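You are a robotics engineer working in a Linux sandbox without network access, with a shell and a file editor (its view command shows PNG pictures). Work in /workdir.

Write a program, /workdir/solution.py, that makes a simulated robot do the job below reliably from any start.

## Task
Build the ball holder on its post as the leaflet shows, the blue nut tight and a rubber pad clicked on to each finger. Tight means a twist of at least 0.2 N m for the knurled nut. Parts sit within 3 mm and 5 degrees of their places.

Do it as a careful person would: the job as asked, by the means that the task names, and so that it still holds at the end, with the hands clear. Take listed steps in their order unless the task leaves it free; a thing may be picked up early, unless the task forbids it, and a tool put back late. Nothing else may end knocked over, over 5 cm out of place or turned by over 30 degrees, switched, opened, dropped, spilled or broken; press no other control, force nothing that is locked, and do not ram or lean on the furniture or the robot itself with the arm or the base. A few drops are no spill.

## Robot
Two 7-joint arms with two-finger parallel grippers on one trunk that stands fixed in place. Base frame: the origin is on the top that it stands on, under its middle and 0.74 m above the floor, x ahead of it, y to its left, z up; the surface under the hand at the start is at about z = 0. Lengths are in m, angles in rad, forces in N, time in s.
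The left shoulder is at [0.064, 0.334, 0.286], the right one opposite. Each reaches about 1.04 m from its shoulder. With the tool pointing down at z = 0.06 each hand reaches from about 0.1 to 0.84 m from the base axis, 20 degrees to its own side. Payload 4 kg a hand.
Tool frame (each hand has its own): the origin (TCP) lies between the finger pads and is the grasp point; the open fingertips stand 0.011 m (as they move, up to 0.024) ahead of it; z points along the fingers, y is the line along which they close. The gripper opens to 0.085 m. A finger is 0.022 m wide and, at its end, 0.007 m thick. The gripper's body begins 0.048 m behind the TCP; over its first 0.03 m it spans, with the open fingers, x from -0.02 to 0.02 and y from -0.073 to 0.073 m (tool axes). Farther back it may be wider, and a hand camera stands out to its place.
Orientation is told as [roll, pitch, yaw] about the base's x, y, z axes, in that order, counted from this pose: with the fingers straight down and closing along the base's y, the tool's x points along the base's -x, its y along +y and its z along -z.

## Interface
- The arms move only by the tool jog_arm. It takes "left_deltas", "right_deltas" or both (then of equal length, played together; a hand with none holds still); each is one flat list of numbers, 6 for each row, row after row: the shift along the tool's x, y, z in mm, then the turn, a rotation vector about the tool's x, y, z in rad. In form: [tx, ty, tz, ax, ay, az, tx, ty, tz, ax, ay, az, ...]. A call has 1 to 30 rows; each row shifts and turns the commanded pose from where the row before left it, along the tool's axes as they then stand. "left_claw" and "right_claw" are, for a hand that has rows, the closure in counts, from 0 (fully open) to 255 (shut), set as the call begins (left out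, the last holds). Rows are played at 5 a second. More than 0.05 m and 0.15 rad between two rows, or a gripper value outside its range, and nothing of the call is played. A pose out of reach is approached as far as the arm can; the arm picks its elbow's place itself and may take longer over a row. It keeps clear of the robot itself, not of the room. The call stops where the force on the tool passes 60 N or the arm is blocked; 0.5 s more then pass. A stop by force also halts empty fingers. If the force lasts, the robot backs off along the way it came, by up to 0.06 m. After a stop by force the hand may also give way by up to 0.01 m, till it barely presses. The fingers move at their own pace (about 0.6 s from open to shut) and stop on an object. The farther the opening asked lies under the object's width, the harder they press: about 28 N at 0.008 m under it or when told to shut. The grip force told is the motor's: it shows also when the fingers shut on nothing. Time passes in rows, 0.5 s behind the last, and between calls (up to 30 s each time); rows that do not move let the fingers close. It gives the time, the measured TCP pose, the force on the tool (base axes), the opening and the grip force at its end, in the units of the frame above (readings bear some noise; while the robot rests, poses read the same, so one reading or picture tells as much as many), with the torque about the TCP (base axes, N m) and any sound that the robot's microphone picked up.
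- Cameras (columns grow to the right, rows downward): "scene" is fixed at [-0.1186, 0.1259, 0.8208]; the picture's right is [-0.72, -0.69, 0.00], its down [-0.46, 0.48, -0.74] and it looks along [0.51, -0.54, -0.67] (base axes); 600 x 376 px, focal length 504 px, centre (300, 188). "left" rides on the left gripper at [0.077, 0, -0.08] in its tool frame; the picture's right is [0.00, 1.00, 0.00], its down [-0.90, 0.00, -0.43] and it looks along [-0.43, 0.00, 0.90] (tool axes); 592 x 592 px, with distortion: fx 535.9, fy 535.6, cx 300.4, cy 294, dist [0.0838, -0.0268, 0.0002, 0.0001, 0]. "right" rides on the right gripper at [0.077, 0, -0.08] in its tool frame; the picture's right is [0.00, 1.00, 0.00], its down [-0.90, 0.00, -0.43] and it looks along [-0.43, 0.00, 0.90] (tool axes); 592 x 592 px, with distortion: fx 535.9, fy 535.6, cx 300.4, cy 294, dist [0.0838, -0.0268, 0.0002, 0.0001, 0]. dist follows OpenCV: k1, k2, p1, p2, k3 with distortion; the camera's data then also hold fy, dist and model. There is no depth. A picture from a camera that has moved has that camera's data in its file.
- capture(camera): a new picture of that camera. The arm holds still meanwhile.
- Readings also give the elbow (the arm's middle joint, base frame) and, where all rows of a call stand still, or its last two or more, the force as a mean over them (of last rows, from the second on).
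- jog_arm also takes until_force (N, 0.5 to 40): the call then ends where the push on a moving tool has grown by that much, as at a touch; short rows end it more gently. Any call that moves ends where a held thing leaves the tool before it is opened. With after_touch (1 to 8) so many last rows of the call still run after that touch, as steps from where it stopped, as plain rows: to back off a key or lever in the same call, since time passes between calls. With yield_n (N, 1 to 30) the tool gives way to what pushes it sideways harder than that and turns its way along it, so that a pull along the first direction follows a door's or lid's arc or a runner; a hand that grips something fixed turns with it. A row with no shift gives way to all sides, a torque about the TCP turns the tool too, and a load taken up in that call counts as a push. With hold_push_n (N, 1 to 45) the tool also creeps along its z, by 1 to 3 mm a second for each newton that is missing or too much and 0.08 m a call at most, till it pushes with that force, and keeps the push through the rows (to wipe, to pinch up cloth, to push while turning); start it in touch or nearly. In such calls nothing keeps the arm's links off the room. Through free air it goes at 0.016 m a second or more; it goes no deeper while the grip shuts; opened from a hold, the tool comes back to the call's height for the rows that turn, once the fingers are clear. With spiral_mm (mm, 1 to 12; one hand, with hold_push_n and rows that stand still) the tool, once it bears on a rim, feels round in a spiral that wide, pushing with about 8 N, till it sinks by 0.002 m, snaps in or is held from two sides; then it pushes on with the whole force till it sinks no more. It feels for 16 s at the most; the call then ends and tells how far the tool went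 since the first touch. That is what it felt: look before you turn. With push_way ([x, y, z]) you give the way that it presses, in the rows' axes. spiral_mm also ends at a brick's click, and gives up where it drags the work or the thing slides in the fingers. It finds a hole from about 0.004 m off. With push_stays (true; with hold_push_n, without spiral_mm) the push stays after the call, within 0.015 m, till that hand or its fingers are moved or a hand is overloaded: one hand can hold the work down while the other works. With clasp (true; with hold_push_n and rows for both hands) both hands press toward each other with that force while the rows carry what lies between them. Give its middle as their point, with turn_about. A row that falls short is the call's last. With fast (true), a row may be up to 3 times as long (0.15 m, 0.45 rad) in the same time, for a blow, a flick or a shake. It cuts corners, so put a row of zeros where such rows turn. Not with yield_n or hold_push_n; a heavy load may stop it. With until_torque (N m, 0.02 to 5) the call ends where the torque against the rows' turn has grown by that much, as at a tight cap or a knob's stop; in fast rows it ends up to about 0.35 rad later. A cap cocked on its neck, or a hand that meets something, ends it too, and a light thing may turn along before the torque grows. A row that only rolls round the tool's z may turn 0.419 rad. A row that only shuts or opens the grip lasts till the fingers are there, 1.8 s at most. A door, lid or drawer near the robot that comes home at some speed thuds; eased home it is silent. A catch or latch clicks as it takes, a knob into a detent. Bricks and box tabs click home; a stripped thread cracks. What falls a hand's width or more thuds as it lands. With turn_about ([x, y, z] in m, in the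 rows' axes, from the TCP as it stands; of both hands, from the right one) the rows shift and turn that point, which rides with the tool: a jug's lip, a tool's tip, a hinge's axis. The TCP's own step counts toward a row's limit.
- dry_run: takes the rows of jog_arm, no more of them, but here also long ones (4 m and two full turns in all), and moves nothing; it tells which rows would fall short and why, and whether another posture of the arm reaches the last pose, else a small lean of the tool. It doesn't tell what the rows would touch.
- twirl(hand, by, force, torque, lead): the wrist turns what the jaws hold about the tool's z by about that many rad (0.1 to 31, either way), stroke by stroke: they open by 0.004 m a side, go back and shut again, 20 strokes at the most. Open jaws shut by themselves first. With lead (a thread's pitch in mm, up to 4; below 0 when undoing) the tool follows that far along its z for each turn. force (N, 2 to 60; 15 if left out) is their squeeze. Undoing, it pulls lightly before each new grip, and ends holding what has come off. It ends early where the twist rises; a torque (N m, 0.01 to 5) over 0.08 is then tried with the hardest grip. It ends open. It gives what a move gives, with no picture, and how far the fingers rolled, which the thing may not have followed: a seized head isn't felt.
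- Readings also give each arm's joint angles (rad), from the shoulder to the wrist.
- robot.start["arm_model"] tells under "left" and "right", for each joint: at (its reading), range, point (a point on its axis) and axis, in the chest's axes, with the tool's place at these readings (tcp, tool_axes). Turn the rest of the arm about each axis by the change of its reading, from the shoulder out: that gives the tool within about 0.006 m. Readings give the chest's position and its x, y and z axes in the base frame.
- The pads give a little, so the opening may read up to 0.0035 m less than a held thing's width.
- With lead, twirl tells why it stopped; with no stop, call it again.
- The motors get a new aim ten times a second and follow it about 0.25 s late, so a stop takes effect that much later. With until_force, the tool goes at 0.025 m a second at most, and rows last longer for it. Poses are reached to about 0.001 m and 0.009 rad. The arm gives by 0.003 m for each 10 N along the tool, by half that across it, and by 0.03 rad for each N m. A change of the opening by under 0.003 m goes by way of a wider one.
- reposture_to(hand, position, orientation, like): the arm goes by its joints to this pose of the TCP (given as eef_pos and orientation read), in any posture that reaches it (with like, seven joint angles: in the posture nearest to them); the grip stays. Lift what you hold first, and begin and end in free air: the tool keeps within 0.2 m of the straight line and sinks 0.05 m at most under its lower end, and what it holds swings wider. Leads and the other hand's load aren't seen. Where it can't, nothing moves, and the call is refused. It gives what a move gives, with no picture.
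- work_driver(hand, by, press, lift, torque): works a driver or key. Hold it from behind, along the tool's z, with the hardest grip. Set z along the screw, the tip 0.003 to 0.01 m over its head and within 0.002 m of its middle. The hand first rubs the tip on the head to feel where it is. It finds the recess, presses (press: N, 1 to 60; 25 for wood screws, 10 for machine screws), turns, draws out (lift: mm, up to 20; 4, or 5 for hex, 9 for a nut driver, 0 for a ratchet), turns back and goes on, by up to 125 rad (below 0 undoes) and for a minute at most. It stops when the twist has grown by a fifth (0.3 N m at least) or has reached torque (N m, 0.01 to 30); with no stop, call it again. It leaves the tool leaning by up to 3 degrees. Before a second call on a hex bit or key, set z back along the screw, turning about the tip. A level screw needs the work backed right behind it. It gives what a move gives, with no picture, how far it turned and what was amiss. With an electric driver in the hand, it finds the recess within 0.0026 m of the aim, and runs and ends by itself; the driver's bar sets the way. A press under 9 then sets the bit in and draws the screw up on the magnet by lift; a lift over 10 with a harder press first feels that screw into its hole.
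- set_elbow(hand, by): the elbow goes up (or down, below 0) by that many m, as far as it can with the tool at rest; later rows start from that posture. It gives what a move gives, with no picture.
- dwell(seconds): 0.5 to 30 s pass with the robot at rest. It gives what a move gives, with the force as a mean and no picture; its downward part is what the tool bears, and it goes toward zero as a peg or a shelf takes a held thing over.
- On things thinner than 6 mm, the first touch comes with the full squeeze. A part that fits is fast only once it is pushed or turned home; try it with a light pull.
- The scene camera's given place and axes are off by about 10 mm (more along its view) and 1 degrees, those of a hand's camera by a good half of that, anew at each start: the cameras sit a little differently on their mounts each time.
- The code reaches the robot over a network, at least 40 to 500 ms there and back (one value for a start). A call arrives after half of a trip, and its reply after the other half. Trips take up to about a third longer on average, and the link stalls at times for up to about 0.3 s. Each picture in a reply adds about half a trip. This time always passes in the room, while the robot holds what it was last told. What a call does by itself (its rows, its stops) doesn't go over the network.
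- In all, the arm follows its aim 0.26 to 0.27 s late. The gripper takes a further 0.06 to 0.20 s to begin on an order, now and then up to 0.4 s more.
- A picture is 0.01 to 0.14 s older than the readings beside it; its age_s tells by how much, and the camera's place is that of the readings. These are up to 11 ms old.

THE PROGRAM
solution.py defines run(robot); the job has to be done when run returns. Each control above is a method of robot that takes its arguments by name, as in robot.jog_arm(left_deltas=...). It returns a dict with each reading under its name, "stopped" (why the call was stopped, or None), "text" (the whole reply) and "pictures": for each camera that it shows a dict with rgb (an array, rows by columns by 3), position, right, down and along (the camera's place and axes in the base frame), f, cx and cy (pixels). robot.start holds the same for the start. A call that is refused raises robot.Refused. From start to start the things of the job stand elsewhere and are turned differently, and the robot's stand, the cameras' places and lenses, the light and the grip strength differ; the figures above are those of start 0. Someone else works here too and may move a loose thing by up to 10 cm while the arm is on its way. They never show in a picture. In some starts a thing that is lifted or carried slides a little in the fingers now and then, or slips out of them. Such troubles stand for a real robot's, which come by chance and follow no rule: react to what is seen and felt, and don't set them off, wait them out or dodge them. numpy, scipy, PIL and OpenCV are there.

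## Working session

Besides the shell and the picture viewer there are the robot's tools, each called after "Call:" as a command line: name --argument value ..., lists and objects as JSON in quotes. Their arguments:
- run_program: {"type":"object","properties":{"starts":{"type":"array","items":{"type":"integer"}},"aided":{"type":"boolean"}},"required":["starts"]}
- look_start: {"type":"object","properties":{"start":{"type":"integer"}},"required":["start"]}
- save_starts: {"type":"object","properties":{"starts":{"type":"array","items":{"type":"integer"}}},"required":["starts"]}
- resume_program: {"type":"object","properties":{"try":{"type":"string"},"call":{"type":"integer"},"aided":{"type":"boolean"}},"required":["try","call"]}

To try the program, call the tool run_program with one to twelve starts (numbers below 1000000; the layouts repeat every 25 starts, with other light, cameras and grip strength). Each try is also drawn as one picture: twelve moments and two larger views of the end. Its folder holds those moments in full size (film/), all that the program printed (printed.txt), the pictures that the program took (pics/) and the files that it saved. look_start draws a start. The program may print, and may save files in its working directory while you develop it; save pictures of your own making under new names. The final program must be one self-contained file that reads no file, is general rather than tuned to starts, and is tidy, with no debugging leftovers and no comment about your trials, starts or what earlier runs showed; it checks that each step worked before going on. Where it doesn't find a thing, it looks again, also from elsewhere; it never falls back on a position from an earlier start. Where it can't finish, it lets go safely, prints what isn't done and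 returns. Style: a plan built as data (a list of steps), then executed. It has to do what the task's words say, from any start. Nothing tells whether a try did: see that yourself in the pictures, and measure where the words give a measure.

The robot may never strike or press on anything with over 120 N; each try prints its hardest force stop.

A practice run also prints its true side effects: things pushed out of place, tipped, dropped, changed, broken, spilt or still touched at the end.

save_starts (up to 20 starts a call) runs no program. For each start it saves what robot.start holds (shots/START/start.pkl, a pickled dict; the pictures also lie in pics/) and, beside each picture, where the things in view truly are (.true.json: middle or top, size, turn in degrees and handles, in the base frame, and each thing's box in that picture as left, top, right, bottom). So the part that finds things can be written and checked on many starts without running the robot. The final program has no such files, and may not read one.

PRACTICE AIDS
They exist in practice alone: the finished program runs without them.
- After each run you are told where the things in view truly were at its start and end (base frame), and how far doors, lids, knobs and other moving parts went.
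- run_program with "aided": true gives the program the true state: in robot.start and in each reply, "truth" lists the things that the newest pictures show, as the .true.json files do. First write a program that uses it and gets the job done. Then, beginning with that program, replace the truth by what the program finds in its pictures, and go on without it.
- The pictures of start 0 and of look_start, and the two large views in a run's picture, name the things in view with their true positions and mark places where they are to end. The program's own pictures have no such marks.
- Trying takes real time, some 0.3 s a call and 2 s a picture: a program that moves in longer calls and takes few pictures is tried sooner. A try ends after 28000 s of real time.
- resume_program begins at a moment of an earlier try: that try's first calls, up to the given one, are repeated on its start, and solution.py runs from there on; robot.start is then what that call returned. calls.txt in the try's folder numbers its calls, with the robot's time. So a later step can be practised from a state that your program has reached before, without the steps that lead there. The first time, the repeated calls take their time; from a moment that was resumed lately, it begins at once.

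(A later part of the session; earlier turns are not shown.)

```bash
cd /workdir && cat src/e_hand.py
```

```text
# ---------------------------------------------------------------- moving a hand

JOINT_LEVERS = np.array([700, 700, 500, 600, 300, 330, 110])
TRAVEL_MARGIN = 12.0
GUARD = 5.0
STILL = [np.zeros(6)]

# A way to one of several goals: its number, and the posture from which the tool goes straight to it.
Way = namedtuple("Way", "cost hand number posture")


class Dropped(Setback):
    """The part has left the fingers."""


class Unrecognised(Setback):
    """The picture does not show the part as expected."""


class Blocked(Setback):
    """The arm has met something on its way."""


class OutOfReach(Setback):
    """No arm has a free way there."""


class Hand:
    """One arm with its gripper and camera."""

    def __init__(self, cell, side):
        self.cell, self.side, self.arm = cell, side, Arm(side)
        self.column = placed(ARM_COLUMN, shift(*self.arm.shoulder[:2], 0))
        self.mount = inv(self.tool) @ told_pose(cell.readings["pictures"][side])
        self.rest = self.posture
        self.mat = None
        self.load = self.hold = self.grips = self.taken_from = None
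        self.held_width = 0.0
        self.has_heard_snap = False

    def read(self, name):
        return np.array(self.cell.readings[f"{self.side}_{name}"], float)

    @property
    def tool(self):
        pose = shift(*(1000 * self.read("eef_pos")))
        pose[:3, :3] = Rotation.from_euler("xyz", self.read("orientation")).as_matrix()
        return pose @ DOWN

    @property
    def posture(self):
        return self.read("joint angles")

    @property
    def opening(self):
        return 1000 * float(self.read("width"))

    @property
    def other(self):
        return next(hand for hand in self.cell.hands if hand is not self)

    def order(self, control, **arguments):
        """Call a control and return why it stopped, if it did."""
        self.cell.readings = getattr(self.cell.robot, control)(**arguments)
        self.has_heard_snap |= "snap" in self.cell.readings["text"]
        if self.load:
            self.load.pose = self.tool @ self.hold
            if self.opening < self.held_width - 4:
                self.cell.things.remove(self.load)
                self.load = None
                raise Dropped("the part left the fingers")
        return self.cell.readings["stopped"]

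    def jog(self, rows, opening=None, **guards):
        if opening is not None:
            guards[f"{self.side}_claw"] = int(round(255 * (1 - min(opening / FULL_OPENING, 1))))
        return self.order("jog_arm", **{f"{self.side}_deltas": np.ravel(rows).tolist()}, **guards)

    def rows_to(self, goal, stride):
        """Rows that take the tool straight to the goal."""
        pose = self.tool
        way, spin = at(goal) - at(pose), step_of(inv(pose) @ goal)[3:]
        count = min(int(max(norm(way) / stride, norm(spin) / 0.1)) + 1, 26)
        rows = []
        for _ in range(count):
            rows.append(np.r_[way @ pose[:3, :3], spin] / count)
            pose = pose @ nudge(rows[-1])
        return rows

    def glide(self, goal, opening=None, stride=25, **guards):
        """Go straight to the goal through free air and come to rest."""
        if self.jog(self.rows_to(goal, stride) + STILL, opening, **guards):
            raise Setback(f"the hand met something: {self.cell.readings['stopped']}")

    def settle(self, goal, **guards):
        """Glide to the goal and take up what is left of the way; short moves overshoot."""
        self.glide(goal, **guards)
        if apart(self.tool, goal) > 0.7:
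            self.glide(self.tool @ nudge(0.6 * step_of(inv(self.tool) @ goal)), **guards)

    def press(self, depth, stride, force):
        """Go down by that much, or till something bears the tool with that force."""
        self.jog(self.rows_to(raised(self.tool, -depth), stride), until_force=force)

    def feel_round(self, radius, force):
        """Slide the load round on the rim that it bears on till it sinks, and push it on down."""
        self.jog(3 * STILL, hold_push_n=force, push_way=(-self.tool[2, :3]).tolist(), spiral_mm=radius)

    def roll(self, angle, **guards):
        """Turn the load about its own axis, which lies along the tool's."""
        count = int(abs(angle) / 0.4) + 1
        self.jog(count * [[0, 0, 0, 0, 0, angle / count]] + STILL, turn_about=(at(self.hold) / 1000).tolist(), **guards)

    def weigh(self):
        self.order("dwell", seconds=2)
        return -self.read("mean force")[2]

    def look(self):
        picture = self.cell.robot.capture(camera=self.side)["pictures"][self.side]
        view = View(picture, self.tool @ self.mount, carry(self.tool, jaw_blocks(self.opening)), self.mat)
        record(self, view)  # dev
        return view

    def balls(self, opening, load=None, hold=None):
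        """Balls in the tool's frame that fill the gripper and its load."""
        carried = [carry_balls(hold, balls_of(load.kind))] if load else []
        return np.vstack([BODY_BALLS, jaw_balls(opening)] + carried)

    def other_arm(self):
        other = self.other
        posture = other.rest if self.cell.active is other else other.posture
        return np.vstack([other.arm.link_balls(posture), carry_balls(other.arm.tool(posture), other.balls(85))])

    def tool_room(self, tools, balls, ignore):
        balls = carry_balls(tools, balls)
        solids = self.cell.solids(ignore) + self.column + self.other.column
        return np.minimum(clearance(balls, solids), ball_clearance(balls, self.other_arm()))

    def link_room(self, postures):
        links, body = self.arm.link_balls(postures), carry_balls(self.arm.tool(postures), BODY_BALLS)
        folded = norm(links[..., :4, None, :3] - body[..., None, :, :3]) - links[..., :4, None, 3] - body[..., None, :, 3]
        around = clearance(links, self.cell.solids([self.load, self.other.load]) + self.other.column + [BENCH_TOP])
        return np.minimum.reduce([folded.min((-1, -2)), around, ball_clearance(links, self.other_arm())]) - 8

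    def rooms(self, postures):
        """How clear the gripper and its load are of things and of the bench, and how clear the links are."""
        tools, balls = self.arm.tool(postures), self.balls(self.opening, self.load, self.hold)
        return np.stack([self.tool_room(tools, balls, [self.load]), clearance(carry_balls(tools, balls), [BENCH_TOP]),
                         self.link_room(postures)], -1)

    def ways(self, chains, costs, balls, ignore=(), start=None, ease=0.0):
        """The ways along chains of poses that straight moves join, cheapest first; ease lessens the margins."""
        if not len(costs):
            return
        chains = np.array(chains)
        postures = self.arm.solve(chains)
        spare = slack(postures).min(0)
        cost = (costs[:, None] + effort(self.posture if start is None else start, postures[0])
                + 0.4 * np.abs(postures[0, ..., 2]) + 5 * np.maximum(0.35 - spare, 0)
                + 3 * np.maximum(0.3 - np.abs(postures[..., 5]).min(0), 0) + (postures[0, ..., 5] < 0))
        cost[(spare < 0.1 - 0.03 * ease) | ~(np.abs(postures - postures[0]).max((0, -1)) < 0.9 + 0.1 * ease)] = np.inf
        order = np.argsort(cost.min(1))[:np.isfinite(cost.min(1)).sum()]
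        for batch in (order[first:first + 40] for first in range(0, len(order), 40)):
            stops = chains[:, batch]
            tools = np.vstack([stops[:1], *(np.linspace(a, b, 4)[1:] for a, b in zip(stops, stops[1:]))])
            room = self.tool_room(tools, balls, ignore) + ease
            is_free = (room[0] > TRAVEL_MARGIN) & (room.min(0) > 0.5)
            is_free &= clearance(carry_balls(stops, balls[balls[:, 3] > 0]), [BENCH_TOP]).min(0) > 0.3 - ease
            totals = cost[batch] + np.where(is_free, 0.2 * np.maximum(10 - room.min(0), 0), np.inf)[:, None]
            rows, branches = np.unravel_index(np.argsort(totals, None)[:np.isfinite(totals).sum()], totals.shape)
            if len(rows):
                is_free = self.link_room(postures[:, batch[rows], branches]).min(0) > TRAVEL_MARGIN + 3 - 3 * ease
                for row, branch in zip(rows[is_free], branches[is_free]):
                    yield Way(totals[row, branch], self, batch[row], postures[0, batch[row], branch])

    def ways_to(self, poses, costs):
        """The ways to poses in free air."""
        return self.ways([poses], costs, self.balls(self.opening, self.load, self.hold), [self.load])

    def withdraw(self):
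        """Go straight up or back, if that gives the gripper more room to swing."""
        up, back = grid([0, 20, 45, 80], [0, 20, 45])
        share = np.linspace(0, 1, 6)[:, None]
        tools = raised(backed(self.tool, share * back), share * up)
        options = self.arm.solve(tools, self.posture[2:3])
        change = np.nan_to_num(effort(self.posture, options), nan=9.0)
        postures = np.take_along_axis(options, change.argmin(-1)[..., None, None], -2)[..., 0, :]
        is_reached = (slack(postures[1:]).min(0) > 0.03) & (change.min(-1).max(0) < 1)
        rooms = np.minimum(self.rooms(np.nan_to_num(postures)), TRAVEL_MARGIN + 2)
        cost = (up + back) / 30 + 3 * (rooms[0] - rooms.min(0))[:, :2].sum(1) - rooms[-1].sum(1)
        best = np.where(is_reached, cost, np.inf).argmin()
        if best:
            self.glide(tools[-1, best], until_force=GUARD)

    def detours(self, start, goal, scatter):
        """Free postures above and around the direct way, and that many scattered near each of its ends."""
        between = np.linspace(start, goal, 5)
        options = self.arm.solve(shift(*grid([0, -90], [0], [40, 110, 220]))[:, None] @ self.arm.tool(between))
        cost = np.where(slack(options) > 0.08, effort(between[:, None], options), np.inf)
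        lifted = np.take_along_axis(options, cost.argmin(-1)[..., None, None], -2)[np.isfinite(cost.min(-1)), 0]
        swing, lean, bend = grid([-0.4, 0.2, 0.7], [0.1, 0.45], [1.1, 1.7])
        high = np.c_[swing, lean, 0 * swing, bend]
        near = np.random.default_rng(0).normal(0, 0.25, (scatter, 7))
        found = np.vstack([lifted, start + near, goal + near]
                          + [np.c_[high, np.tile(q[4:], (len(high), 1))] for q in between[::2]])
        return found[(slack(found) > 0.05) & (self.rooms(found).min(1) > TRAVEL_MARGIN)]

    def route(self, goal, scatter=0):
        """The postures of the cheapest free way to the goal."""
        start = self.posture
        nodes = np.vstack([start, goal, self.detours(start, goal, scatter)])
        margins = np.minimum(self.rooms(nodes) - 1.5, TRAVEL_MARGIN)
        to_goal = effort(nodes, goal)
        queue, done = [(0.0, 0.0, (0,))], set()
        while queue:
            _, cost, path = heapq.heappop(queue)
            node = path[-1]
            leg = list(path[-2:])
            if node in done or (node and not self.is_free(*nodes[leg], margins[leg].min(0))):
                continue
            if node == 1:
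                return nodes[list(path[1:])]
            done.add(node)
            for other, more in enumerate(effort(nodes[node], nodes) + 0.25):
                heapq.heappush(queue, (cost + more + to_goal[other], cost + more, path + (other,)))
        if scatter:
            raise Setback("no free way for the arm")
        return self.route(goal, 60)

    def is_free(self, start, goal, margins):
        postures = np.linspace(start, goal, int(np.abs(goal - start) @ JOINT_LEVERS / 18) + 7)
        return all((self.rooms(part) >= margins).all() for part in (postures[3::6], postures))

    def swing(self, start, goal):
        """Go by the joints, in legs that the arm accepts and over which the tool stays near a straight line."""
        path, pose = at(self.arm.tool(np.linspace(start, goal, 11))), self.arm.tool(goal)
        bow = norm(path - np.linspace(path[0], path[-1], 11)).max()
        if bow < 130 and path[:, 2].min() > path[[0, -1], 2].min() - 35:
            try:
                if self.order("reposture_to", hand=self.side, position=(at(pose) / 1000).tolist(), like=goal.tolist(),
                              orientation=Rotation.from_matrix((pose @ DOWN)[:3, :3]).as_euler("xyz").tolist()):
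                    raise Blocked(f"the arm met something: {self.cell.readings['stopped']}")
                return
            except self.cell.robot.Refused:
                if np.abs(goal - start).max() < 0.15:
                    raise
        self.swing(start, (start + goal) / 2)
        self.swing((start + goal) / 2, goal)

    def travel(self, goal):
        """Go to a posture by a free way, after the other arm has made room."""
        if self.cell.active is not self:
            self.other.travel(self.other.rest)
            self.cell.active = self
        if np.abs(goal - self.posture).max() > 0.07 or apart(self.arm.tool(goal), self.tool) > 3:
            self.withdraw()
            for posture in self.route(goal):
                start = self.posture
                try:
                    self.swing(start, posture)
                except Blocked:
                    self.swing(self.posture, start)
                    raise


def cheapest(ways_by_hand):
    """The cheapest of the hands' ways; changing hands costs extra."""
    firsts = [way for way in (next(iter(ways), None) for ways in ways_by_hand) if way]
    if not firsts:
        raise OutOfReach("no way to reach it")
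    return min(firsts, key=lambda way: way.cost + 3 * (way.hand is not way.hand.cell.active))
```

```bash
cd /workdir && cat x4.py && tail -30 runs/026_start6/log.txt | cut -c1-250 && tail -12 runs/026_start6/trace.txt | cut -c1-400
```

```text
def txt(hand): return ' | '.join(l for l in hand.cell.readings['text'].split('\n') if l and not l.startswith(('left_', 'right_', 'chest', 'clock', 'truth')))[:260]
def run(robot):
    cv2.setNumThreads(1)
    cell, name = restore(robot, '/workdir/runs/025_start6/state_59.pkl')
    places = stud_places(cell, NUT_START)
    hand = fetch(cell, NUT, round_grips, places)
    bring_over(hand, places)
    def say(*a): log(*a, hand.posture, hand.read('elbow') * 1000, hand.rooms(hand.posture[None])[0], txt(hand))
    say('over'); look_at_load(hand)
    place = shift(*at(places.poses[0])) @ rz(yaw_of(hand.load.pose))
    insert(hand, [place] * 3, STUD_TOP - NUT_START, 3, 1.5); say('in')
    hand.roll(1.9, hold_push_n=3, until_torque=0.2); say('rolled')
    nut, hand.load = hand.load, None; nut.is_fitted = True
    for by in (1, 1, 2.8, 2.8, 6, 20):
        hand.order("twirl", hand=hand.side, by=by, torque=NUT_TORQUE, lead=THREAD_PITCH); say('twirl', by)
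    hand.glide(backed(hand.tool, RETREAT)); say('back'); snapshot(cell, 'x')
    hand.order("set_elbow", hand=hand.side, by=0.3); say('elbow', at(hand.tool))
[63 99] take knurled nut left [361.23 -40.73   6.  ] 210.94 [-0.37 -0.3  -0.    0.    0.    0.09] 4.03 22 E[-0.8  0.3 -0.5  0.   0. ]
[66 106] grasp knurled nut 27.50 [ 0.2 -0.6 -1. ]
[69 108] hold knurled nut (0.92, 0.92) 0.77 [-0. -0.  0. -0.  0.  0.] E[ 0.1  0.6 -0.4  0.  -1. ]
[70 110] carry 0 0.52 [ 1.11  0.61 -0.06  1.52  0.04  1.02  2.47]
[70 110] over [ 1.11  0.61 -0.06  1.52  0.04  1.02  2.47] [170.8 119.4 634.1] [39.72 40.   32.  ] 
[72 111] hold knurled nut (0.94, 0.94) 0.77 [ 0.  0.  0. -0.  0. -0.] E[ 0.  -0.  -0.2  0.  -1.9]
[74 117] touch -5.70
[75 118] seat -0.40 False
[75 118] in [ 1.1   0.67 -0.07  1.59  0.06  0.89  2.46] [183.8 103.  619.1] [-0.24 40.   32.  ] left joints allow a turn about the tool's z of: [1.396, -5.76] | stopped in row 3 (left hand): the force on the tool changed by as much as was asked; the 
[76 121] Traceback (most recent call last):
  File "solution.py", line 1979, in run
    try: _run(Proxy(robot))
         ~~~~^^^^^^^^^^^^^^
  File "solution.py", line 1905, in run
    hand.roll(1.9, hold_push_n=3, until_torque=0.2); say('rolled')
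    ~~~~~~~~~^^^^^^^^^^^^^^^^^^^^^^^^^^^^^^^^^^^^^^
  File "solution.py", line 765, in roll
    self.jog(count * [[0, 0, 0, 0, 0, angle / count]] + STILL, turn_about=(at(self.hold) / 1000).tolist(), **guards)
    ~~~~~~~~^^^^^^^^^^^^^^^^^^^^^^^^^^^^^^^^^^^^^^^^^^^^^^^^^^^^^^^^^^^^^^^^^^^^^^^^^^^^^^^^^^^^^^^^^^^^^^^^^^^^^^^^
  File "solution.py", line 730, in jog
    return self.order("jog_arm", **{f"{self.side}_deltas": np.ravel(rows).tolist()}, **guards)
           ~~~~~~~~~~^^^^^^^^^^^^^^^^^^^^^^^^^^^^^^^^^^^^^^^^^^^^^^^^^^^^^^^^^^^^^^^^^^^^^^^^^
  File "solution.py", line 724, in order
    raise Dropped("the part left the fingers")
<run_path>.Dropped: the part left the fingers

[65 105.0] jog_arm {'left_deltas': [-0.07, 0.0, 49.77, 0.0, -0.0, -0.0, 3], 'until_force': 5.0} -> [360.7 -40.4  27.1] w39.0 F[-0.6, -0.6, -0.8] M[0.0, 0.0, 0.03] left joints allow a turn about the tool's z of: [1.396, -6.283]
[66 105.9] jog_arm {'left_deltas': [0.0, 0.0, 0.0, 0.0, 0.0, 0.0, 1], 'left_claw': 255} -> [360.7 -40.4  26.9] w27.5 F[0.05, 0.1, -0.26] M[0.0, -0.01, 0.02] left joints allow a turn about the tool's z of: [1.396, -6.283]
[67 107.1] jog_arm {'left_deltas': [0.02, 0.02, -8.0, -0.0, 0.0, 0.0, 3], 'until_force': 20} -> [360.9 -41.   35. ] w27.5 F[-0.8, 0.3, 0.4] M[-0.01, -0.02, 0.01] left joints allow a turn about the tool's z of: [1.396, -6.283]
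[68 108.3] jog_arm {'left_deltas': [0.0, -0.0, -35.0, 0.0, -0.0, 0.0, 3]} -> [361.5 -40.2  70. ] w27.5 F[-0.1, -0.7, 0.2] M[-0.01, -0.01, 0.0] left joints allow a turn about the tool's z of: [1.396, -6.283]
[69 108.3] capture {'camera': 'left'}
[70 110.2] reposture_to {'position': [0.265, -0.13, 0.157], 'orientation': [0.002, 0.003, -0.515]} -> [ 264.4 -130.   157.2] w27.5 F[-0.7, -0.7, 0.5] M[0.01, -0.01, 0.0] dq0.06 
[71 110.9] jog_arm {'left_deltas': [0.0, 0.0, 0.0, 0.0, 0.0, 0.0, 1]} -> [ 264.5 -129.8  157.2] w27.5 F[0.2, 0.12, -0.12] M[0.0, 0.02, 0.0] left joints allow a turn about the tool's z of: [1.396, -5.934]
[72 110.9] capture {'camera': 'left'}
[73 113.5] jog_arm {'left_deltas': [-0.32, -0.07, 37.3, 0.0, -0.0, -0.0, 3], 'until_force': 5.0} -> [ 264.9 -130.   119.6] w27.5 F[-0.7, -0.8, -0.8] M[0.01, 0.0, 0.03] left joints allow a turn about the tool's z of: [1.396, -5.585]
[74 116.8] jog_arm {'left_deltas': [0.02, -0.0, 8.0, -0.0, -0.0, 0.0, 14], 'until_force': 2.5} -> [ 264.5 -129.8  111.2] w27.5 F[-0.3, 0.4, -0.3] M[-0.01, 0.02, -0.01] left joints allow a turn about the tool's z of: [1.396, -5.585]
[75 117.9] jog_arm {'left_deltas': [0.0, 0.0, 7.7, -0.0, 0.0, -0.0, 8], 'until_force': 3} -> [ 264.1 -129.5  110.1] w27.5 F[0.1, 0.2, 1.1] M[-0.04, 0.0, -0.03] left joints allow a turn about the tool's z of: [1.396, -5.76] | stopped in row 3 (left hand): the force on the tool changed by as much as was asked; the commanded pose now lies on the row's line, as far along as the tool got
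[76 121.3] jog_arm {'left_deltas': [0.0, 0.0, 0.0, 0.0, 0.0, 1.9, 6], 'turn_about': [-0.001, -0.0, 0.027], 'hold_push_n': 3, 'until_torque': 0.2} -> [ 246.4 -147.5   99.9] w0.0 F[-0.7, 0.2, 0.6] M[0.02, -0.02, -0.01] left hand out of reach, approached as far as the arm can: row 5 (row 5: joint 7 at its end (1 is at the shoulder); short by 0.0 m and 0.349 rad) | left joints allow a turn about the t
```

```bash
cd /workdir && tail -1 runs/026_start6/trace.txt | cut -c300-1500; cat src/h_steps.py
```

```text
 its end (1 is at the shoulder); short by 0.0 m and 0.349 rad) | left joints allow a turn about the tool's z of: [0.0, -6.283] | stopped in row 5 (left hand): the held thing left the tool; the commanded pose is now the measured one


# ---------------------------------------------------------------- the assembly steps

NUT_START, NUT_TORQUE, THREAD_PITCH = STUD_TOP - 6.4, 0.35, 1.25


def insert(hand, places, depth, force, short=2.0):
    """Lower the load into a seat that it enters from that depth above, till it is less than short from home.

    The places are the ways that it is tried in turn; the one that worked is returned.
    """
    for place in places:
        hand.settle(tool_for(hand, place, depth + 3), until_force=GUARD)
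        hand.press(8, 0.6, 2.5)
        log("touch", height_over(hand, place) - depth)
        if height_over(hand, place) < depth - 3:
            hand.press(height_over(hand, place) + 7, 1, force)
            log("seat", height_over(hand, place), hand.has_heard_snap)
        if height_over(hand, place) > short:
            hand.feel_round(4, force)
            log("spiral", step_of(inv(place) @ hand.load.pose) * [1, 1, 1, 57, 57, 57], hand.has_heard_snap, (hand.cell.readings["stopped"] or "")[25:90])
        if short < height_over(hand, place) < depth - 3:
            hand.jog(hand.rows_to(tool_for(hand, place, height_over(hand, place)), 1), until_force=GUARD)
            hand.press(height_over(hand, place) + 7, 1, force)
            log("recentred", step_of(inv(place) @ hand.load.pose) * [1, 1, 1, 57, 57, 57])
        if height_over(hand, place) < short:
            return place
        lift(hand, depth + 8 - height_over(hand, place))
        look_at_load(hand)
    raise Setback(f"the {hand.load.kind.name} does not go in")


def leave_in(hand, place):
    """Let go of the load in its place; returns how it is then seen to sit."""
    hand.load.is_fitted, hand.load.pose = True, place
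    return confirm(hand, release(hand))


def tidy(cell):
    """Move the small parts away that the built holder would overhang, and tip over those that lie badly."""
    def untidy():
        return [thing for kind in (FINGER, DISC, NUT, PAD) for thing in cell.loose(kind) if thing.times_moved < 4
                if norm((thing.middle - at(cell.post.pose))[:2]) < 140 or lies_badly(thing)]

    for _ in range(20):
        if not any(lay_better(cell, thing) for thing in untidy()):
            break


def mount_hub(cell):
    places = Places(cell.post.pose @ shift(0, 0, COLLAR_TOP) @ rz(angles(6) + PI / 6), np.zeros(6), 75)
    hand = fetch(cell, HUB, round_grips, places)
    place = places.poses[bring_over(hand, places)]
    look_at_load(hand)
    hand.settle(tool_for(hand, place, STUD_TOP - COLLAR_TOP + 4))
    place = insert(hand, place @ rz(np.array([0, 4, -4, 0, 30]) * DEG), HEX_TOP - COLLAR_TOP, 10)
    seen = leave_in(hand, place)
    cell.fitted(HUB)[0].pose = shift(*at(place)) @ rz(yaw_of(seen))


def heel_grips(finger):
    tools = shift(7, 0, 1) @ rz(np.array([PI, 0])) @ DOWN @ shift(0, 0, -tip_reach(10))
    return Grips(tools, np.array([0, 1]), HEEL_WIDTH, 2)


def socket_grips(finger):
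    """Grips across the belly that close along the finger's plane, so that a push on the tenon cannot swing it."""
    grips = cross_grips(finger)
    steepness, skew = -grips.tools[:, 2, 2], np.abs(grips.tools[:, 1, 1])
    return grips._replace(costs=grips.costs + np.where((steepness > 0) & (skew < 0.4), 2 - 2 * steepness + 4 * skew, np.inf))


def socket_places(cell):
    sockets = open_seats(cell, FINGER)
    return Places(sockets, np.zeros(len(sockets)), 50)


def plug_in(hand, places):
    """Put the finger that the hand holds in one of the sockets."""
    place = places.poses[bring_over(hand, places)]
    look_at_load(hand)
    log("skew", inv(hand.hold)[1, 1], "hub", err(hand.cell.fitted(HUB)[0]))
    insert(hand, place @ rz(np.array([0, 0, 2, -2]) * DEG), TENON_LENGTH, 5, 3.5)
    look_at_load(hand)
    if height_over(hand, place) > 6 or tilt_of(hand.load.pose) > 0.2:
        raise Setback("the finger has swung in the jaws")
    leave_in(hand, place @ SAG)


def vacate_socket(cell):
    """Move a finger on by its heel, from a socket that the next finger can be brought to."""
    places = socket_places(cell)
    for finger in cell.fitted(FINGER):
        cell.things.remove(finger)
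        socket = Places((finger.pose @ inv(SAG))[None], np.zeros(1), places.rise)
        is_useful = any(np.isfinite(handy_places(cell, thing, socket_grips, socket).costs).any()
                        for thing in cell.loose(FINGER))
        cell.things.append(finger)
        if is_useful and can_take(cell, finger, heel_grips, places):
            return plug_in(take(cell, finger, heel_grips, places), places)
    raise Setback("no socket can be reached")


def mount_finger(cell):
    try:
        hand = fetch(cell, FINGER, socket_grips, socket_places(cell))
    except OutOfReach:
        vacate_socket(cell)
        hand = fetch(cell, FINGER, socket_grips, socket_places(cell))
    plug_in(hand, socket_places(cell))


def stud_places(cell, height):
    return Places(levelled(cell.post.pose, height) @ rz(angles(24)), np.zeros(24), 130 - height)


def mount_disc(cell):
    places = stud_places(cell, DISC_SEAT)
    hand = fetch(cell, DISC, round_grips, places)
    place = places.poses[bring_over(hand, places)]
    look_at_load(hand)
    insert(hand, [place] * 3, STUD_TOP - DISC_SEAT, 12)
    leave_in(hand, place)


def twirl(hand):
    """Give the nut some turns; returns whether its twist rose to the torque asked for."""
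    stopped = hand.order("twirl", hand=hand.side, by=20, torque=NUT_TORQUE, lead=THREAD_PITCH)
    log("twirl", stopped, at(hand.tool))
    hand.glide(backed(hand.tool, RETREAT), until_force=GUARD)
    return "torque" in (stopped or "")


def start_nut(cell):
    """Set the nut on the stud and turn it under a light push, till its thread holds against a pull."""
    tidy(cell)
    places = stud_places(cell, NUT_START)
    hand = fetch(cell, NUT, round_grips, places)
    bring_over(hand, places)
    for _ in range(3):
        hand.roll(min(hand.arm.sign * hand.posture[6] + 0.8, 0))
        look_at_load(hand)
        place = shift(*at(places.poses[0])) @ rz(yaw_of(hand.load.pose))
        insert(hand, [place] * 3, STUD_TOP - NUT_START, 3, 1.5)
        hand.roll(1.9, hold_push_n=3, until_torque=0.2)
        log("turned", height_over(hand, place), hand.posture[6], hand.cell.readings["stopped"])
        if hand.jog(hand.rows_to(raised(hand.tool, 5), 0.5), until_force=4):
            nut, hand.load = hand.load, None
            nut.is_fitted, nut.pose = True, raised(place, -2)
            twirl(hand)
            return
        lift(hand, 20)
    raise Setback("the nut does not catch the thread")


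def tighten_nut(cell):
    """Turn the nut till it is down on the disc and tight."""
    if not cell.fitted(NUT):
        start_nut(cell)
    nut, is_tight = cell.fitted(NUT)[0], False
    grips = round_grips(nut)
    for _ in range(7):
        nut.pose = levelled(nut.pose, max(confirm(cell.active, nut)[2, 3], NUT_SEAT))
        if is_tight and nut.pose[2, 3] < NUT_SEAT + 2:
            return
        tools = nut.pose @ grips.tools
        way = cheapest(hand.ways([backed(tools, RETREAT), tools], grips.costs, gripper_balls(grips), [nut, cell.post])
                       for hand in cell.workers)
        way.hand.travel(way.posture)
        way.hand.jog(STILL, grips.width + 2 * grips.play)
        way.hand.settle(tools[way.number], until_force=GUARD)
        is_tight = twirl(way.hand)
        nut.pose = levelled(nut.pose, max(nut.pose[2, 3] - 3, NUT_SEAT))
    raise Setback("the nut does not come tight on the disc")


def mount_pad(cell):
    poses = (open_seats(cell, PAD)[:, None] @ rz(angles(12))).reshape(-1, 4, 4)
    places = Places(poses, np.zeros(len(poses)), 35)
    hand = fetch(cell, PAD, round_grips, places)
    number = bring_over(hand, places)
    finger, view = min(cell.fitted(FINGER), key=lambda thing: apart(thing.pose @ PEG, poses[number])), look_at_load(hand)
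    found = match(view, view.skyline([hand.load]), FINGER, finger.pose, SEAT_PLAY[FINGER.name], finger.pose)
    log("peg", found.support, found.seen, step_of(inv(finger.pose) @ found.pose) * [1, 1, 1, 57, 57, 57], err(Thing(FINGER, found.pose)))
    if found.support > 0.5:
        finger.pose = found.pose
    place = shift(*at(finger.pose @ PEG)) @ rz(yaw_of(poses[number]))
    hand.has_heard_snap = False
    insert(hand, [place] * 3, PEG_LENGTH, 15, 4)
    for force in (22, 30):
        if not hand.has_heard_snap:
            hand.press(12, 1, force)
            log("again", height_over(hand, place), hand.has_heard_snap)
    if not hand.has_heard_snap:
        raise Setback("the pad does not click on")
    leave_in(hand, place)


def inspect(cell, kind):
    """Look down on the holder and see that each part of a kind is in its place."""
    look_at_holder(cell)
    for thing in cell.fitted(kind):
        pose = confirm(cell.active, thing)
        if kind is FINGER:
            thing.pose = pose


def build_in(kind, mount, cell):
    """Mount the parts of a kind one by one till all are seen in their places."""
    while len(cell.fitted(kind)) < WANTED[kind.name]:
        tidy(cell)
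        mount(cell)
        snapshot(cell, kind.name)  # dev
    inspect(cell, kind)


def stand_clear(cell):
    hand = cell.active
    hand.travel(hand.rest)
```

```bash
cd /workdir && cat src/g_handling.py
```

```text
# ---------------------------------------------------------------- taking and placing

HOVER, RETREAT = 80.0, 40.0
LEANS = range(-45, 46, 15)
HEEL_WIDTH = 10.4
FINGER_AND_HALF_HUB = 0.55
# How far a part may shift and turn between the jaws, along the tool's axes.
SLIDE = (2, 0.3, 2, 0.003, 0.1, 0.01)

# Tool poses in a part's frame and their costs, the part's width there, and the play beside each open jaw.
Grips = namedtuple("Grips", "tools costs width play")
# Poses that a part may be put in, their costs, and from how high it is lowered.
Places = namedtuple("Places", "poses costs rise")

# For each round part: its width, the height where the jaws meet it, and the height of their tips.
ROUND = {HUB.name: (58, 18, 9), DISC.name: (45, 7, 1.8), NUT.name: (27, 12, 3), PAD.name: (21, 11, 2)}


def round_grips(thing, leans=(0,)):
    """Grips across a round part from above."""
    width, height, lowest = ROUND[thing.kind.name]
    lean, yaw = grid(np.array(leans) * DEG, angles(24))
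    depth = (height - lowest - 5 * np.abs(np.sin(lean))) / np.cos(lean)
    tools = shift(0, 0, height) @ rz(yaw) @ ry(lean) @ DOWN @ shift(6 * np.sign(lean), 0, depth - tip_reach(width))
    return Grips(tools, 3 * np.abs(lean), width, 6)


def tipping_grips(thing):
    """Slanting grips on a round part that has fallen over, by which it can be given a quarter turn."""
    width = ROUND[thing.kind.name][0]
    end = shift(0, 0, points_of(thing.kind)[:, 2].max()) @ rx(PI) if is_on_head(thing.pose) else np.eye(4)
    lean, yaw = grid(np.array([90, 65, 53, -37, -25, -90]) * DEG, angles(8))
    tips = shift(np.sign(lean) * (11 * np.cos(lean) + 2 - width / 2), 0, 11 * np.abs(np.sin(lean)) + 2)
    tools = end @ rz(yaw) @ tips @ ry(lean) @ DOWN @ shift(0, 0, -tip_reach(width))
    return Grips(tools, np.abs(np.abs(lean) - PI / 4), width, 6)


def cross_grips(thing, axis=BELLY, width=BELLY_WIDTH, offsets=(0,)):
    """Grips across a length that lies about level; offsets move the jaws along it."""
    up = (thing.pose @ axis)[2, :2]
    lean, roll, flip, offset = grid(np.array(LEANS) * DEG, np.array([-15, 0, 15]) * DEG, [0, PI], offsets)
    tools = (axis @ rz(np.arctan2(up[1], up[0]) + roll) @ ry(-PI / 2 - lean)
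             @ shift((offset - 4 * np.sign(lean)).clip(-8, 8), 0, 5.5 - tip_reach(width)) @ rz(PI - flip))
    jaws = np.vstack([jaw_balls(width + 2), jaw_balls(width + 10)])
    short = (0.8 - clearance(carry_balls(thing.pose @ tools, jaws), [BENCH_TOP])).clip(0, 2.5)
    tools = inv(thing.pose) @ raised(thing.pose @ tools, short)
    costs = 1.5 * np.abs(lean) + 1.5 * np.abs(roll) + 0.4 * flip + 0.3 * short + np.abs(offset) / 8
    return Grips(tools, np.where(clearance(carry_balls(tools, jaws), thing.kind.solids) > 0, costs, np.inf), width, 5)


def loose_grips(thing):
    """The ways of gripping a part that only has to be moved, the surest first."""
    if thing.kind is not FINGER:
        return [tipping_grips if lies_badly(thing) else partial(round_grips, leans=LEANS)]
    return [partial(cross_grips, axis=axis, width=width, offsets=(0, -8, 8))
            for axis, width in ((BELLY, BELLY_WIDTH), (TENON, 9.6), (PEG @ shift(0, 0, 4.5), 7.8))]


def contact_of(tool, opening):
    return tool @ shift(0, 0, tip_reach(opening) - 6)


def gripper_balls(grips):
    return np.vstack([BODY_BALLS, jaw_balls(grips.width), jaw_balls(grips.width + 2 * grips.play)])


def placing_ways(hand, thing, hold, grips, places, start=None, ease=0.0):
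    tools = places.poses @ inv(hold)
    return hand.ways([raised(tools, places.rise), tools, backed(tools, RETREAT)], places.costs, gripper_balls(grips),
                     [thing], start, ease)


def taking_ways(hand, thing, grips, places):
    """The ways to take a thing so that it can be put in one of the places, cheapest first."""
    tools, onward, ways = thing.pose @ grips.tools, {}, []
    costs = grips.costs - 3 * is_before(hand, tools)
    for way in hand.ways([backed(tools, HOVER), tools], costs, gripper_balls(grips), [thing]):
        if len(ways) >= 4 and way.cost > ways[0].cost:
            break
        if way.number not in onward:
            hold = inv(grips.tools[way.number])
            onward[way.number] = next(placing_ways(hand, thing, hold, grips, places, way.posture), None)
            if onward[way.number]:
                ways.append(way._replace(cost=way.cost + onward[way.number].cost))
    return sorted(ways, key=lambda way: way.cost)


def is_before(hand, tools):
    """Which of these tool poses lie straight ahead of the hand."""
    steps = inv(hand.tool) @ backed(tools, HOVER)
    return (norm(at(steps)) < 14) & (np.trace(steps, axis1=1, axis2=2) > 2 + 2 * np.cos(0.17))


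def take(cell, thing, grips_for, places):
    """Take a thing so that it can be put in one of the places; returns the hand."""
    looked = None
    for _ in range(5):
        grips = grips_for(thing)
        way = cheapest(taking_ways(hand, thing, grips, places) for hand in cell.workers)
        hand, tools, before = way.hand, thing.pose @ grips.tools, thing.pose
        if hand is looked and is_before(hand, tools)[way.number]:
            grasp(hand, thing, tools[way.number], grips)
            return hand
        hand.travel(way.posture)
        hand.jog(STILL, FULL_OPENING)
        looked = hand
        if not thing.is_fitted:
            thing.seen_from = np.inf
            notice(cell, hand.look(), 130)
            log("take", thing.kind.name, hand.side, thing.middle, thing.seen_from, step_of(inv(before) @ thing.pose), way.cost, way.number, err(thing))
            if thing.seen_from == np.inf:
                cell.things = cell.others(thing)
                raise Setback(f"the {thing.kind.name} is not where it was")
            if abs(tilt_of(thing.pose) - tilt_of(before)) > 0.7:
                raise Setback(f"the {thing.kind.name} lies another way up than it seemed")
    raise Setback(f"the {thing.kind.name} is seen differently each time")


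def grasp(hand, thing, goal, grips):
    """Close the jaws on a thing, lift it, and check that it came along."""
    opening = grips.width + 2 * grips.play
    hand.glide(backed(goal, 50), opening)
    hand.settle(goal, until_force=GUARD)
    hand.jog(STILL, 0)
    log("grasp", thing.kind.name, hand.opening, hand.read("wrist_force"))
    if not -3.5 < hand.opening - grips.width < 2.5:
        hand.jog(STILL, opening)
        raise Setback(f"the jaws did not close on the {thing.kind.name}")
    off_centre = (inv(hand.tool) @ contact_of(goal, grips.width))[1, 3]
    hand.load, hand.hold = thing, shift(0, -off_centre, 0) @ inv(hand.tool) @ thing.pose
    hand.grips, hand.held_width, hand.taken_from = grips, hand.opening, thing.pose
    lift(hand, 8)
    hand.glide(backed(hand.tool, 35))
    measure_hold(hand, hand.look())


def lift(hand, height):
    """Lift the load straight up, and a finger at least out of its socket.

    A tenon that sticks takes the hub along, which is felt by its weight and pushed back.
    """
    sockets = [socket for hub in hand.cell.fitted(HUB) for socket in hub.pose @ SOCKETS if hand.load.kind is FINGER]
    sunk = max([TENON_LENGTH - apart(hand.load.pose, socket) for socket in sockets] + [0])
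    goal = raised(hand.tool, max(height, sunk + 3))
    if sunk > 4:
        hand.glide(raised(hand.tool, sunk + 1), stride=5, until_force=20)
        if hand.weigh() > FINGER_AND_HALF_HUB:
            hand.press(sunk + 12, 1, 8)
            hand.cell.things.remove(release(hand))
            raise Setback("the finger sticks in the hub")
    hand.glide(goal, stride=5, until_force=20)


def measure_hold(hand, view):
    """Correct how the load lies in the jaws, if a view shows that it has slid, swung or rolled there."""
    thing, contact = hand.load, contact_of(hand.tool, hand.held_width)
    others = [t for t in hand.cell.others(thing) if t.kind is thing.kind]
    skyline = np.where(view.skyline(others) > -99, 999, view.skyline(hand.cell.fitted(HUB)))
    best = match(view, skyline, thing.kind, thing.pose, np.array(SLIDE) / 8, contact, 0.5)._replace(pose=thing.pose)
    if best.seen < 0.25 or hand.grips.width == HEEL_WIDTH:
        log("hold unseen", best.seen)
        return
    supports = [best.support]  # dev
    for swings, sinks in (([0, -6, 6], [0, 5]), ([0, -15, 15, -30, 30, -45, 45], [0, 8, 16])):
        swing, sink = grid(swings, sinks)
        sag = -sink[:, None] * contact[2, :3] * [1, 0, 1]
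        guesses = contact @ shift(*sag.T) @ ry(swing * DEG) @ inv(contact) @ thing.pose
        slid = best_match(view, skyline, thing.kind, guesses, SLIDE, frame=contact)
        supports.append(slid.support)  # dev
        if slid.seen > 0.25 and slid.support > max(best.support + (0.03 if thing.kind is FINGER else 0.12), 0.45):
            best = slid
        if best.support > 0.5:
            break
    if hand.grips.width == BELLY_WIDTH:
        guesses = best.pose @ SPINDLE @ rz(np.array([0, -12, 12]) * DEG) @ inv(SPINDLE)
        rolled = best_match(view, skyline, FINGER, guesses, (2, 0.3, 2, 0.1, 0.1, 0.1), 2, contact)
        supports.append(rolled.support)  # dev
        if rolled.support > min(max(best.support + 0.02, 0.85), best.support + 0.3):
            best = rolled
    log("hold", thing.kind.name, supports, best.seen, step_of(inv(contact) @ best.pose @ inv(thing.pose) @ contact) * [1, 1, 1, 57, 57, 57], err(Thing(thing.kind, best.pose)))
    if best.support < 0.3:
        raise Unrecognised(f"the {thing.kind.name} does not lie in the jaws as it was taken")
    thing.pose, hand.hold = best.pose, inv(hand.tool) @ best.pose


def bring_over(hand, places):
    """Carry the load above the best of the places; returns its number."""
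    way = cheapest([chain.from_iterable(placing_ways(hand, hand.load, hand.hold, hand.grips, places, ease=ease)
                                        for ease in (0, 1, 2))])
    hand.travel(way.posture)
    log("carry", way.number, way.cost, hand.posture)
    return way.number


def look_at_load(hand):
    hand.jog(STILL)
    view = hand.look()
    measure_hold(hand, view)
    return view


def tool_for(hand, place, above=0.0):
    """The tool's pose that puts the load that high above a place."""
    return raised(place, above) @ inv(hand.hold)


def height_over(hand, place):
    return hand.load.pose[2, 3] - place[2, 3]


def release(hand):
    """Let go of the load and draw back."""
    thing, hand.load = hand.load, None
    hand.jog(STILL, hand.held_width + 2 * hand.grips.play + 1)
    hand.glide(backed(hand.tool, RETREAT), stride=6, until_force=GUARD)
    return thing


def is_on_edge(finger_pose):
    """Whether a finger's plane stands upright, where it cannot be gripped firmly enough to be plugged in."""
    return abs(finger_pose[2, 1]) < 0.7


def is_on_head(pose):
    return pose[2, 2] < -0.7


def lies_badly(thing):
    return is_on_edge(thing.pose) if thing.kind is FINGER else tilt_of(thing.pose) > 0.5


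def on_its_side(kind):
    return kind.rests[2] @ rz(angles(8))


def ways_to_lie(kind, pose):
    """The poses in which to lay down a part that was taken in that pose; one that lay badly is tipped over."""
    if kind is not FINGER:
        return on_its_side(kind) if is_on_head(pose) else np.eye(4)[None]
    if is_on_edge(pose):
        return np.array([grounded(kind, rx(roll * DEG) @ ry(93 * DEG) @ inv(BELLY)) for roll in (-28, 28)])
    return (shift(10, 0, BELLY_RADIUS) @ ry(84.5 * DEG) @ rz(np.copysign(94 * DEG, pose[2, 1])) @ inv(BELLY))[None]


def free_places(cell, thing, lying):
    """Open spots on the bench, away from the post, where a thing can be laid down in one of these poses."""
    post = at(cell.post.pose)
    x, y = grid(post[0] + np.arange(-180, 181, 30), post[1] + np.arange(-360, 361, 30))
    column = np.array([[0, 0, 0, 50 if thing.kind is FINGER else 25], [0, 0, 170, 80]], float)
    solids = cell.solids([thing]) + [solid for hand in cell.hands for solid in hand.column]
    room = clearance(carry_balls(shift(x, y, 0), column), solids)
    cost = np.hypot(x - thing.middle[0], y - thing.middle[1]) / 100 - room / 15
    cost[(room < 5) | (np.hypot(x - post[0], y - post[1]) < 160) | (x < 140)] = np.inf
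    spots, costs = [], []
    while np.isfinite(cost.min()) and len(spots) < 16:
        spots.append(shift(x[cost.argmin()], y[cost.argmin()], 0))
        costs.append(cost.min())
        cost[np.hypot(x - spots[-1][0, 3], y - spots[-1][1, 3]) < 50] = np.inf
    lying = (rz(angles(8))[:, None] @ lying).reshape(-1, 4, 4)
    return Places((np.reshape(spots, (-1, 1, 4, 4)) @ lying).reshape(-1, 4, 4), np.repeat(costs, len(lying)), 40)


def with_drop(places):
    """The places, and the same a little higher for jaws that reach down past their load."""
    heights = np.array([0, 3, 8])
    poses = raised(places.poses, heights[:, None]).reshape(-1, 4, 4)
    return Places(poses, (places.costs + heights[:, None] / 2).ravel(), places.rise)


def lay_down(hand, places):
    """Put the load down on the bench; if it lands on something, a second spot is tried."""
    thing = hand.load
    for is_last_try in (False, True):
        place = places.poses[bring_over(hand, places)]
        with suppress(Unrecognised):
            look_at_load(hand)
        if not hand.jog(hand.rows_to(tool_for(hand, place, 5), 25) + STILL, until_force=GUARD) or is_last_try:
            break
        hand.glide(raised(hand.tool, 30))
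        places = places._replace(costs=np.where(apart(places.poses, place) < 90, 50, places.costs))
    hand.press(height_over(hand, place) + 20, 1, 2)
    log("relay", thing.kind.name, thing.middle, height_over(hand, place))
    release(hand)
    thing.pose, thing.is_fitted, thing.seen_from = grounded(thing.kind, place), False, np.inf
    thing.times_moved += 1
    hand.glide(backed(hand.tool, HOVER - RETREAT), FULL_OPENING, until_force=GUARD)
    notice(hand.cell, hand.look(), 130)


def can_take(cell, thing, grips_for, places):
    return any(taking_ways(hand, thing, grips_for(thing), places) for hand in cell.workers)


def relay(cell, thing, spots):
    """Move a thing to one of these open spots; returns whether there was a way."""
    spots = with_drop(spots)
    for grips_for in loose_grips(thing):
        if can_take(cell, thing, grips_for, spots):
            lay_down(take(cell, thing, grips_for, spots), spots)
            return True
    return False


def handy_places(cell, thing, grips_for, places, lying=None):
    """The open spots from which a thing could be taken to one of the places."""
    lying = ways_to_lie(thing.kind, thing.pose) if lying is None else lying
    spots, grips = free_places(cell, thing, lying), grips_for(Thing(thing.kind, lying[0]))
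    costs = np.full(len(spots.poses), np.inf)
    for hand in cell.workers:
        onward = [next(placing_ways(hand, thing, inv(tool), grips, places), None) for tool in grips.tools]
        onward = grips.costs + [way.cost if way else np.inf for way in onward]
        best = np.argsort(onward)[:8]
        tools = (spots.poses[:, None] @ grips.tools[best]).reshape(-1, 4, 4)
        ways = hand.ways([backed(tools, HOVER), tools], (spots.costs[:, None] + onward[best]).ravel(),
                         gripper_balls(grips), [thing], hand.rest)
        for way in islice(ways, 600):
            costs[way.number // 8] = min(costs[way.number // 8], way.cost)
    return spots._replace(costs=costs)


def lay_better(cell, thing):
    """Move a thing to an open spot. A fallen round part that cannot be righted as it lies is first turned about."""
    spots = free_places(cell, thing, ways_to_lie(thing.kind, thing.pose))
    if relay(cell, thing, spots):
        return True
    return (thing.kind is not FINGER and lies_badly(thing)
            and relay(cell, thing, handy_places(cell, thing, tipping_grips, with_drop(spots), on_its_side(thing.kind))))


def fetch(cell, kind, grips_for, places):
    """Take one of the loose parts of a kind; one that cannot be taken where it lies is first moved."""
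    if not cell.loose(kind):
        survey(cell)
    things = sorted(cell.loose(kind), key=lambda thing: apart(thing.pose, cell.post.pose))
    if not things:
        raise Setback(f"no {kind.name} is to be found")
    for thing in things:
        if can_take(cell, thing, grips_for, places):
            return take(cell, thing, grips_for, places)
    for thing in things:
        if relay(cell, thing, handy_places(cell, thing, grips_for, places)):
            return take(cell, thing, grips_for, places)
    raise OutOfReach(f"no {kind.name} can be brought to its place")
```

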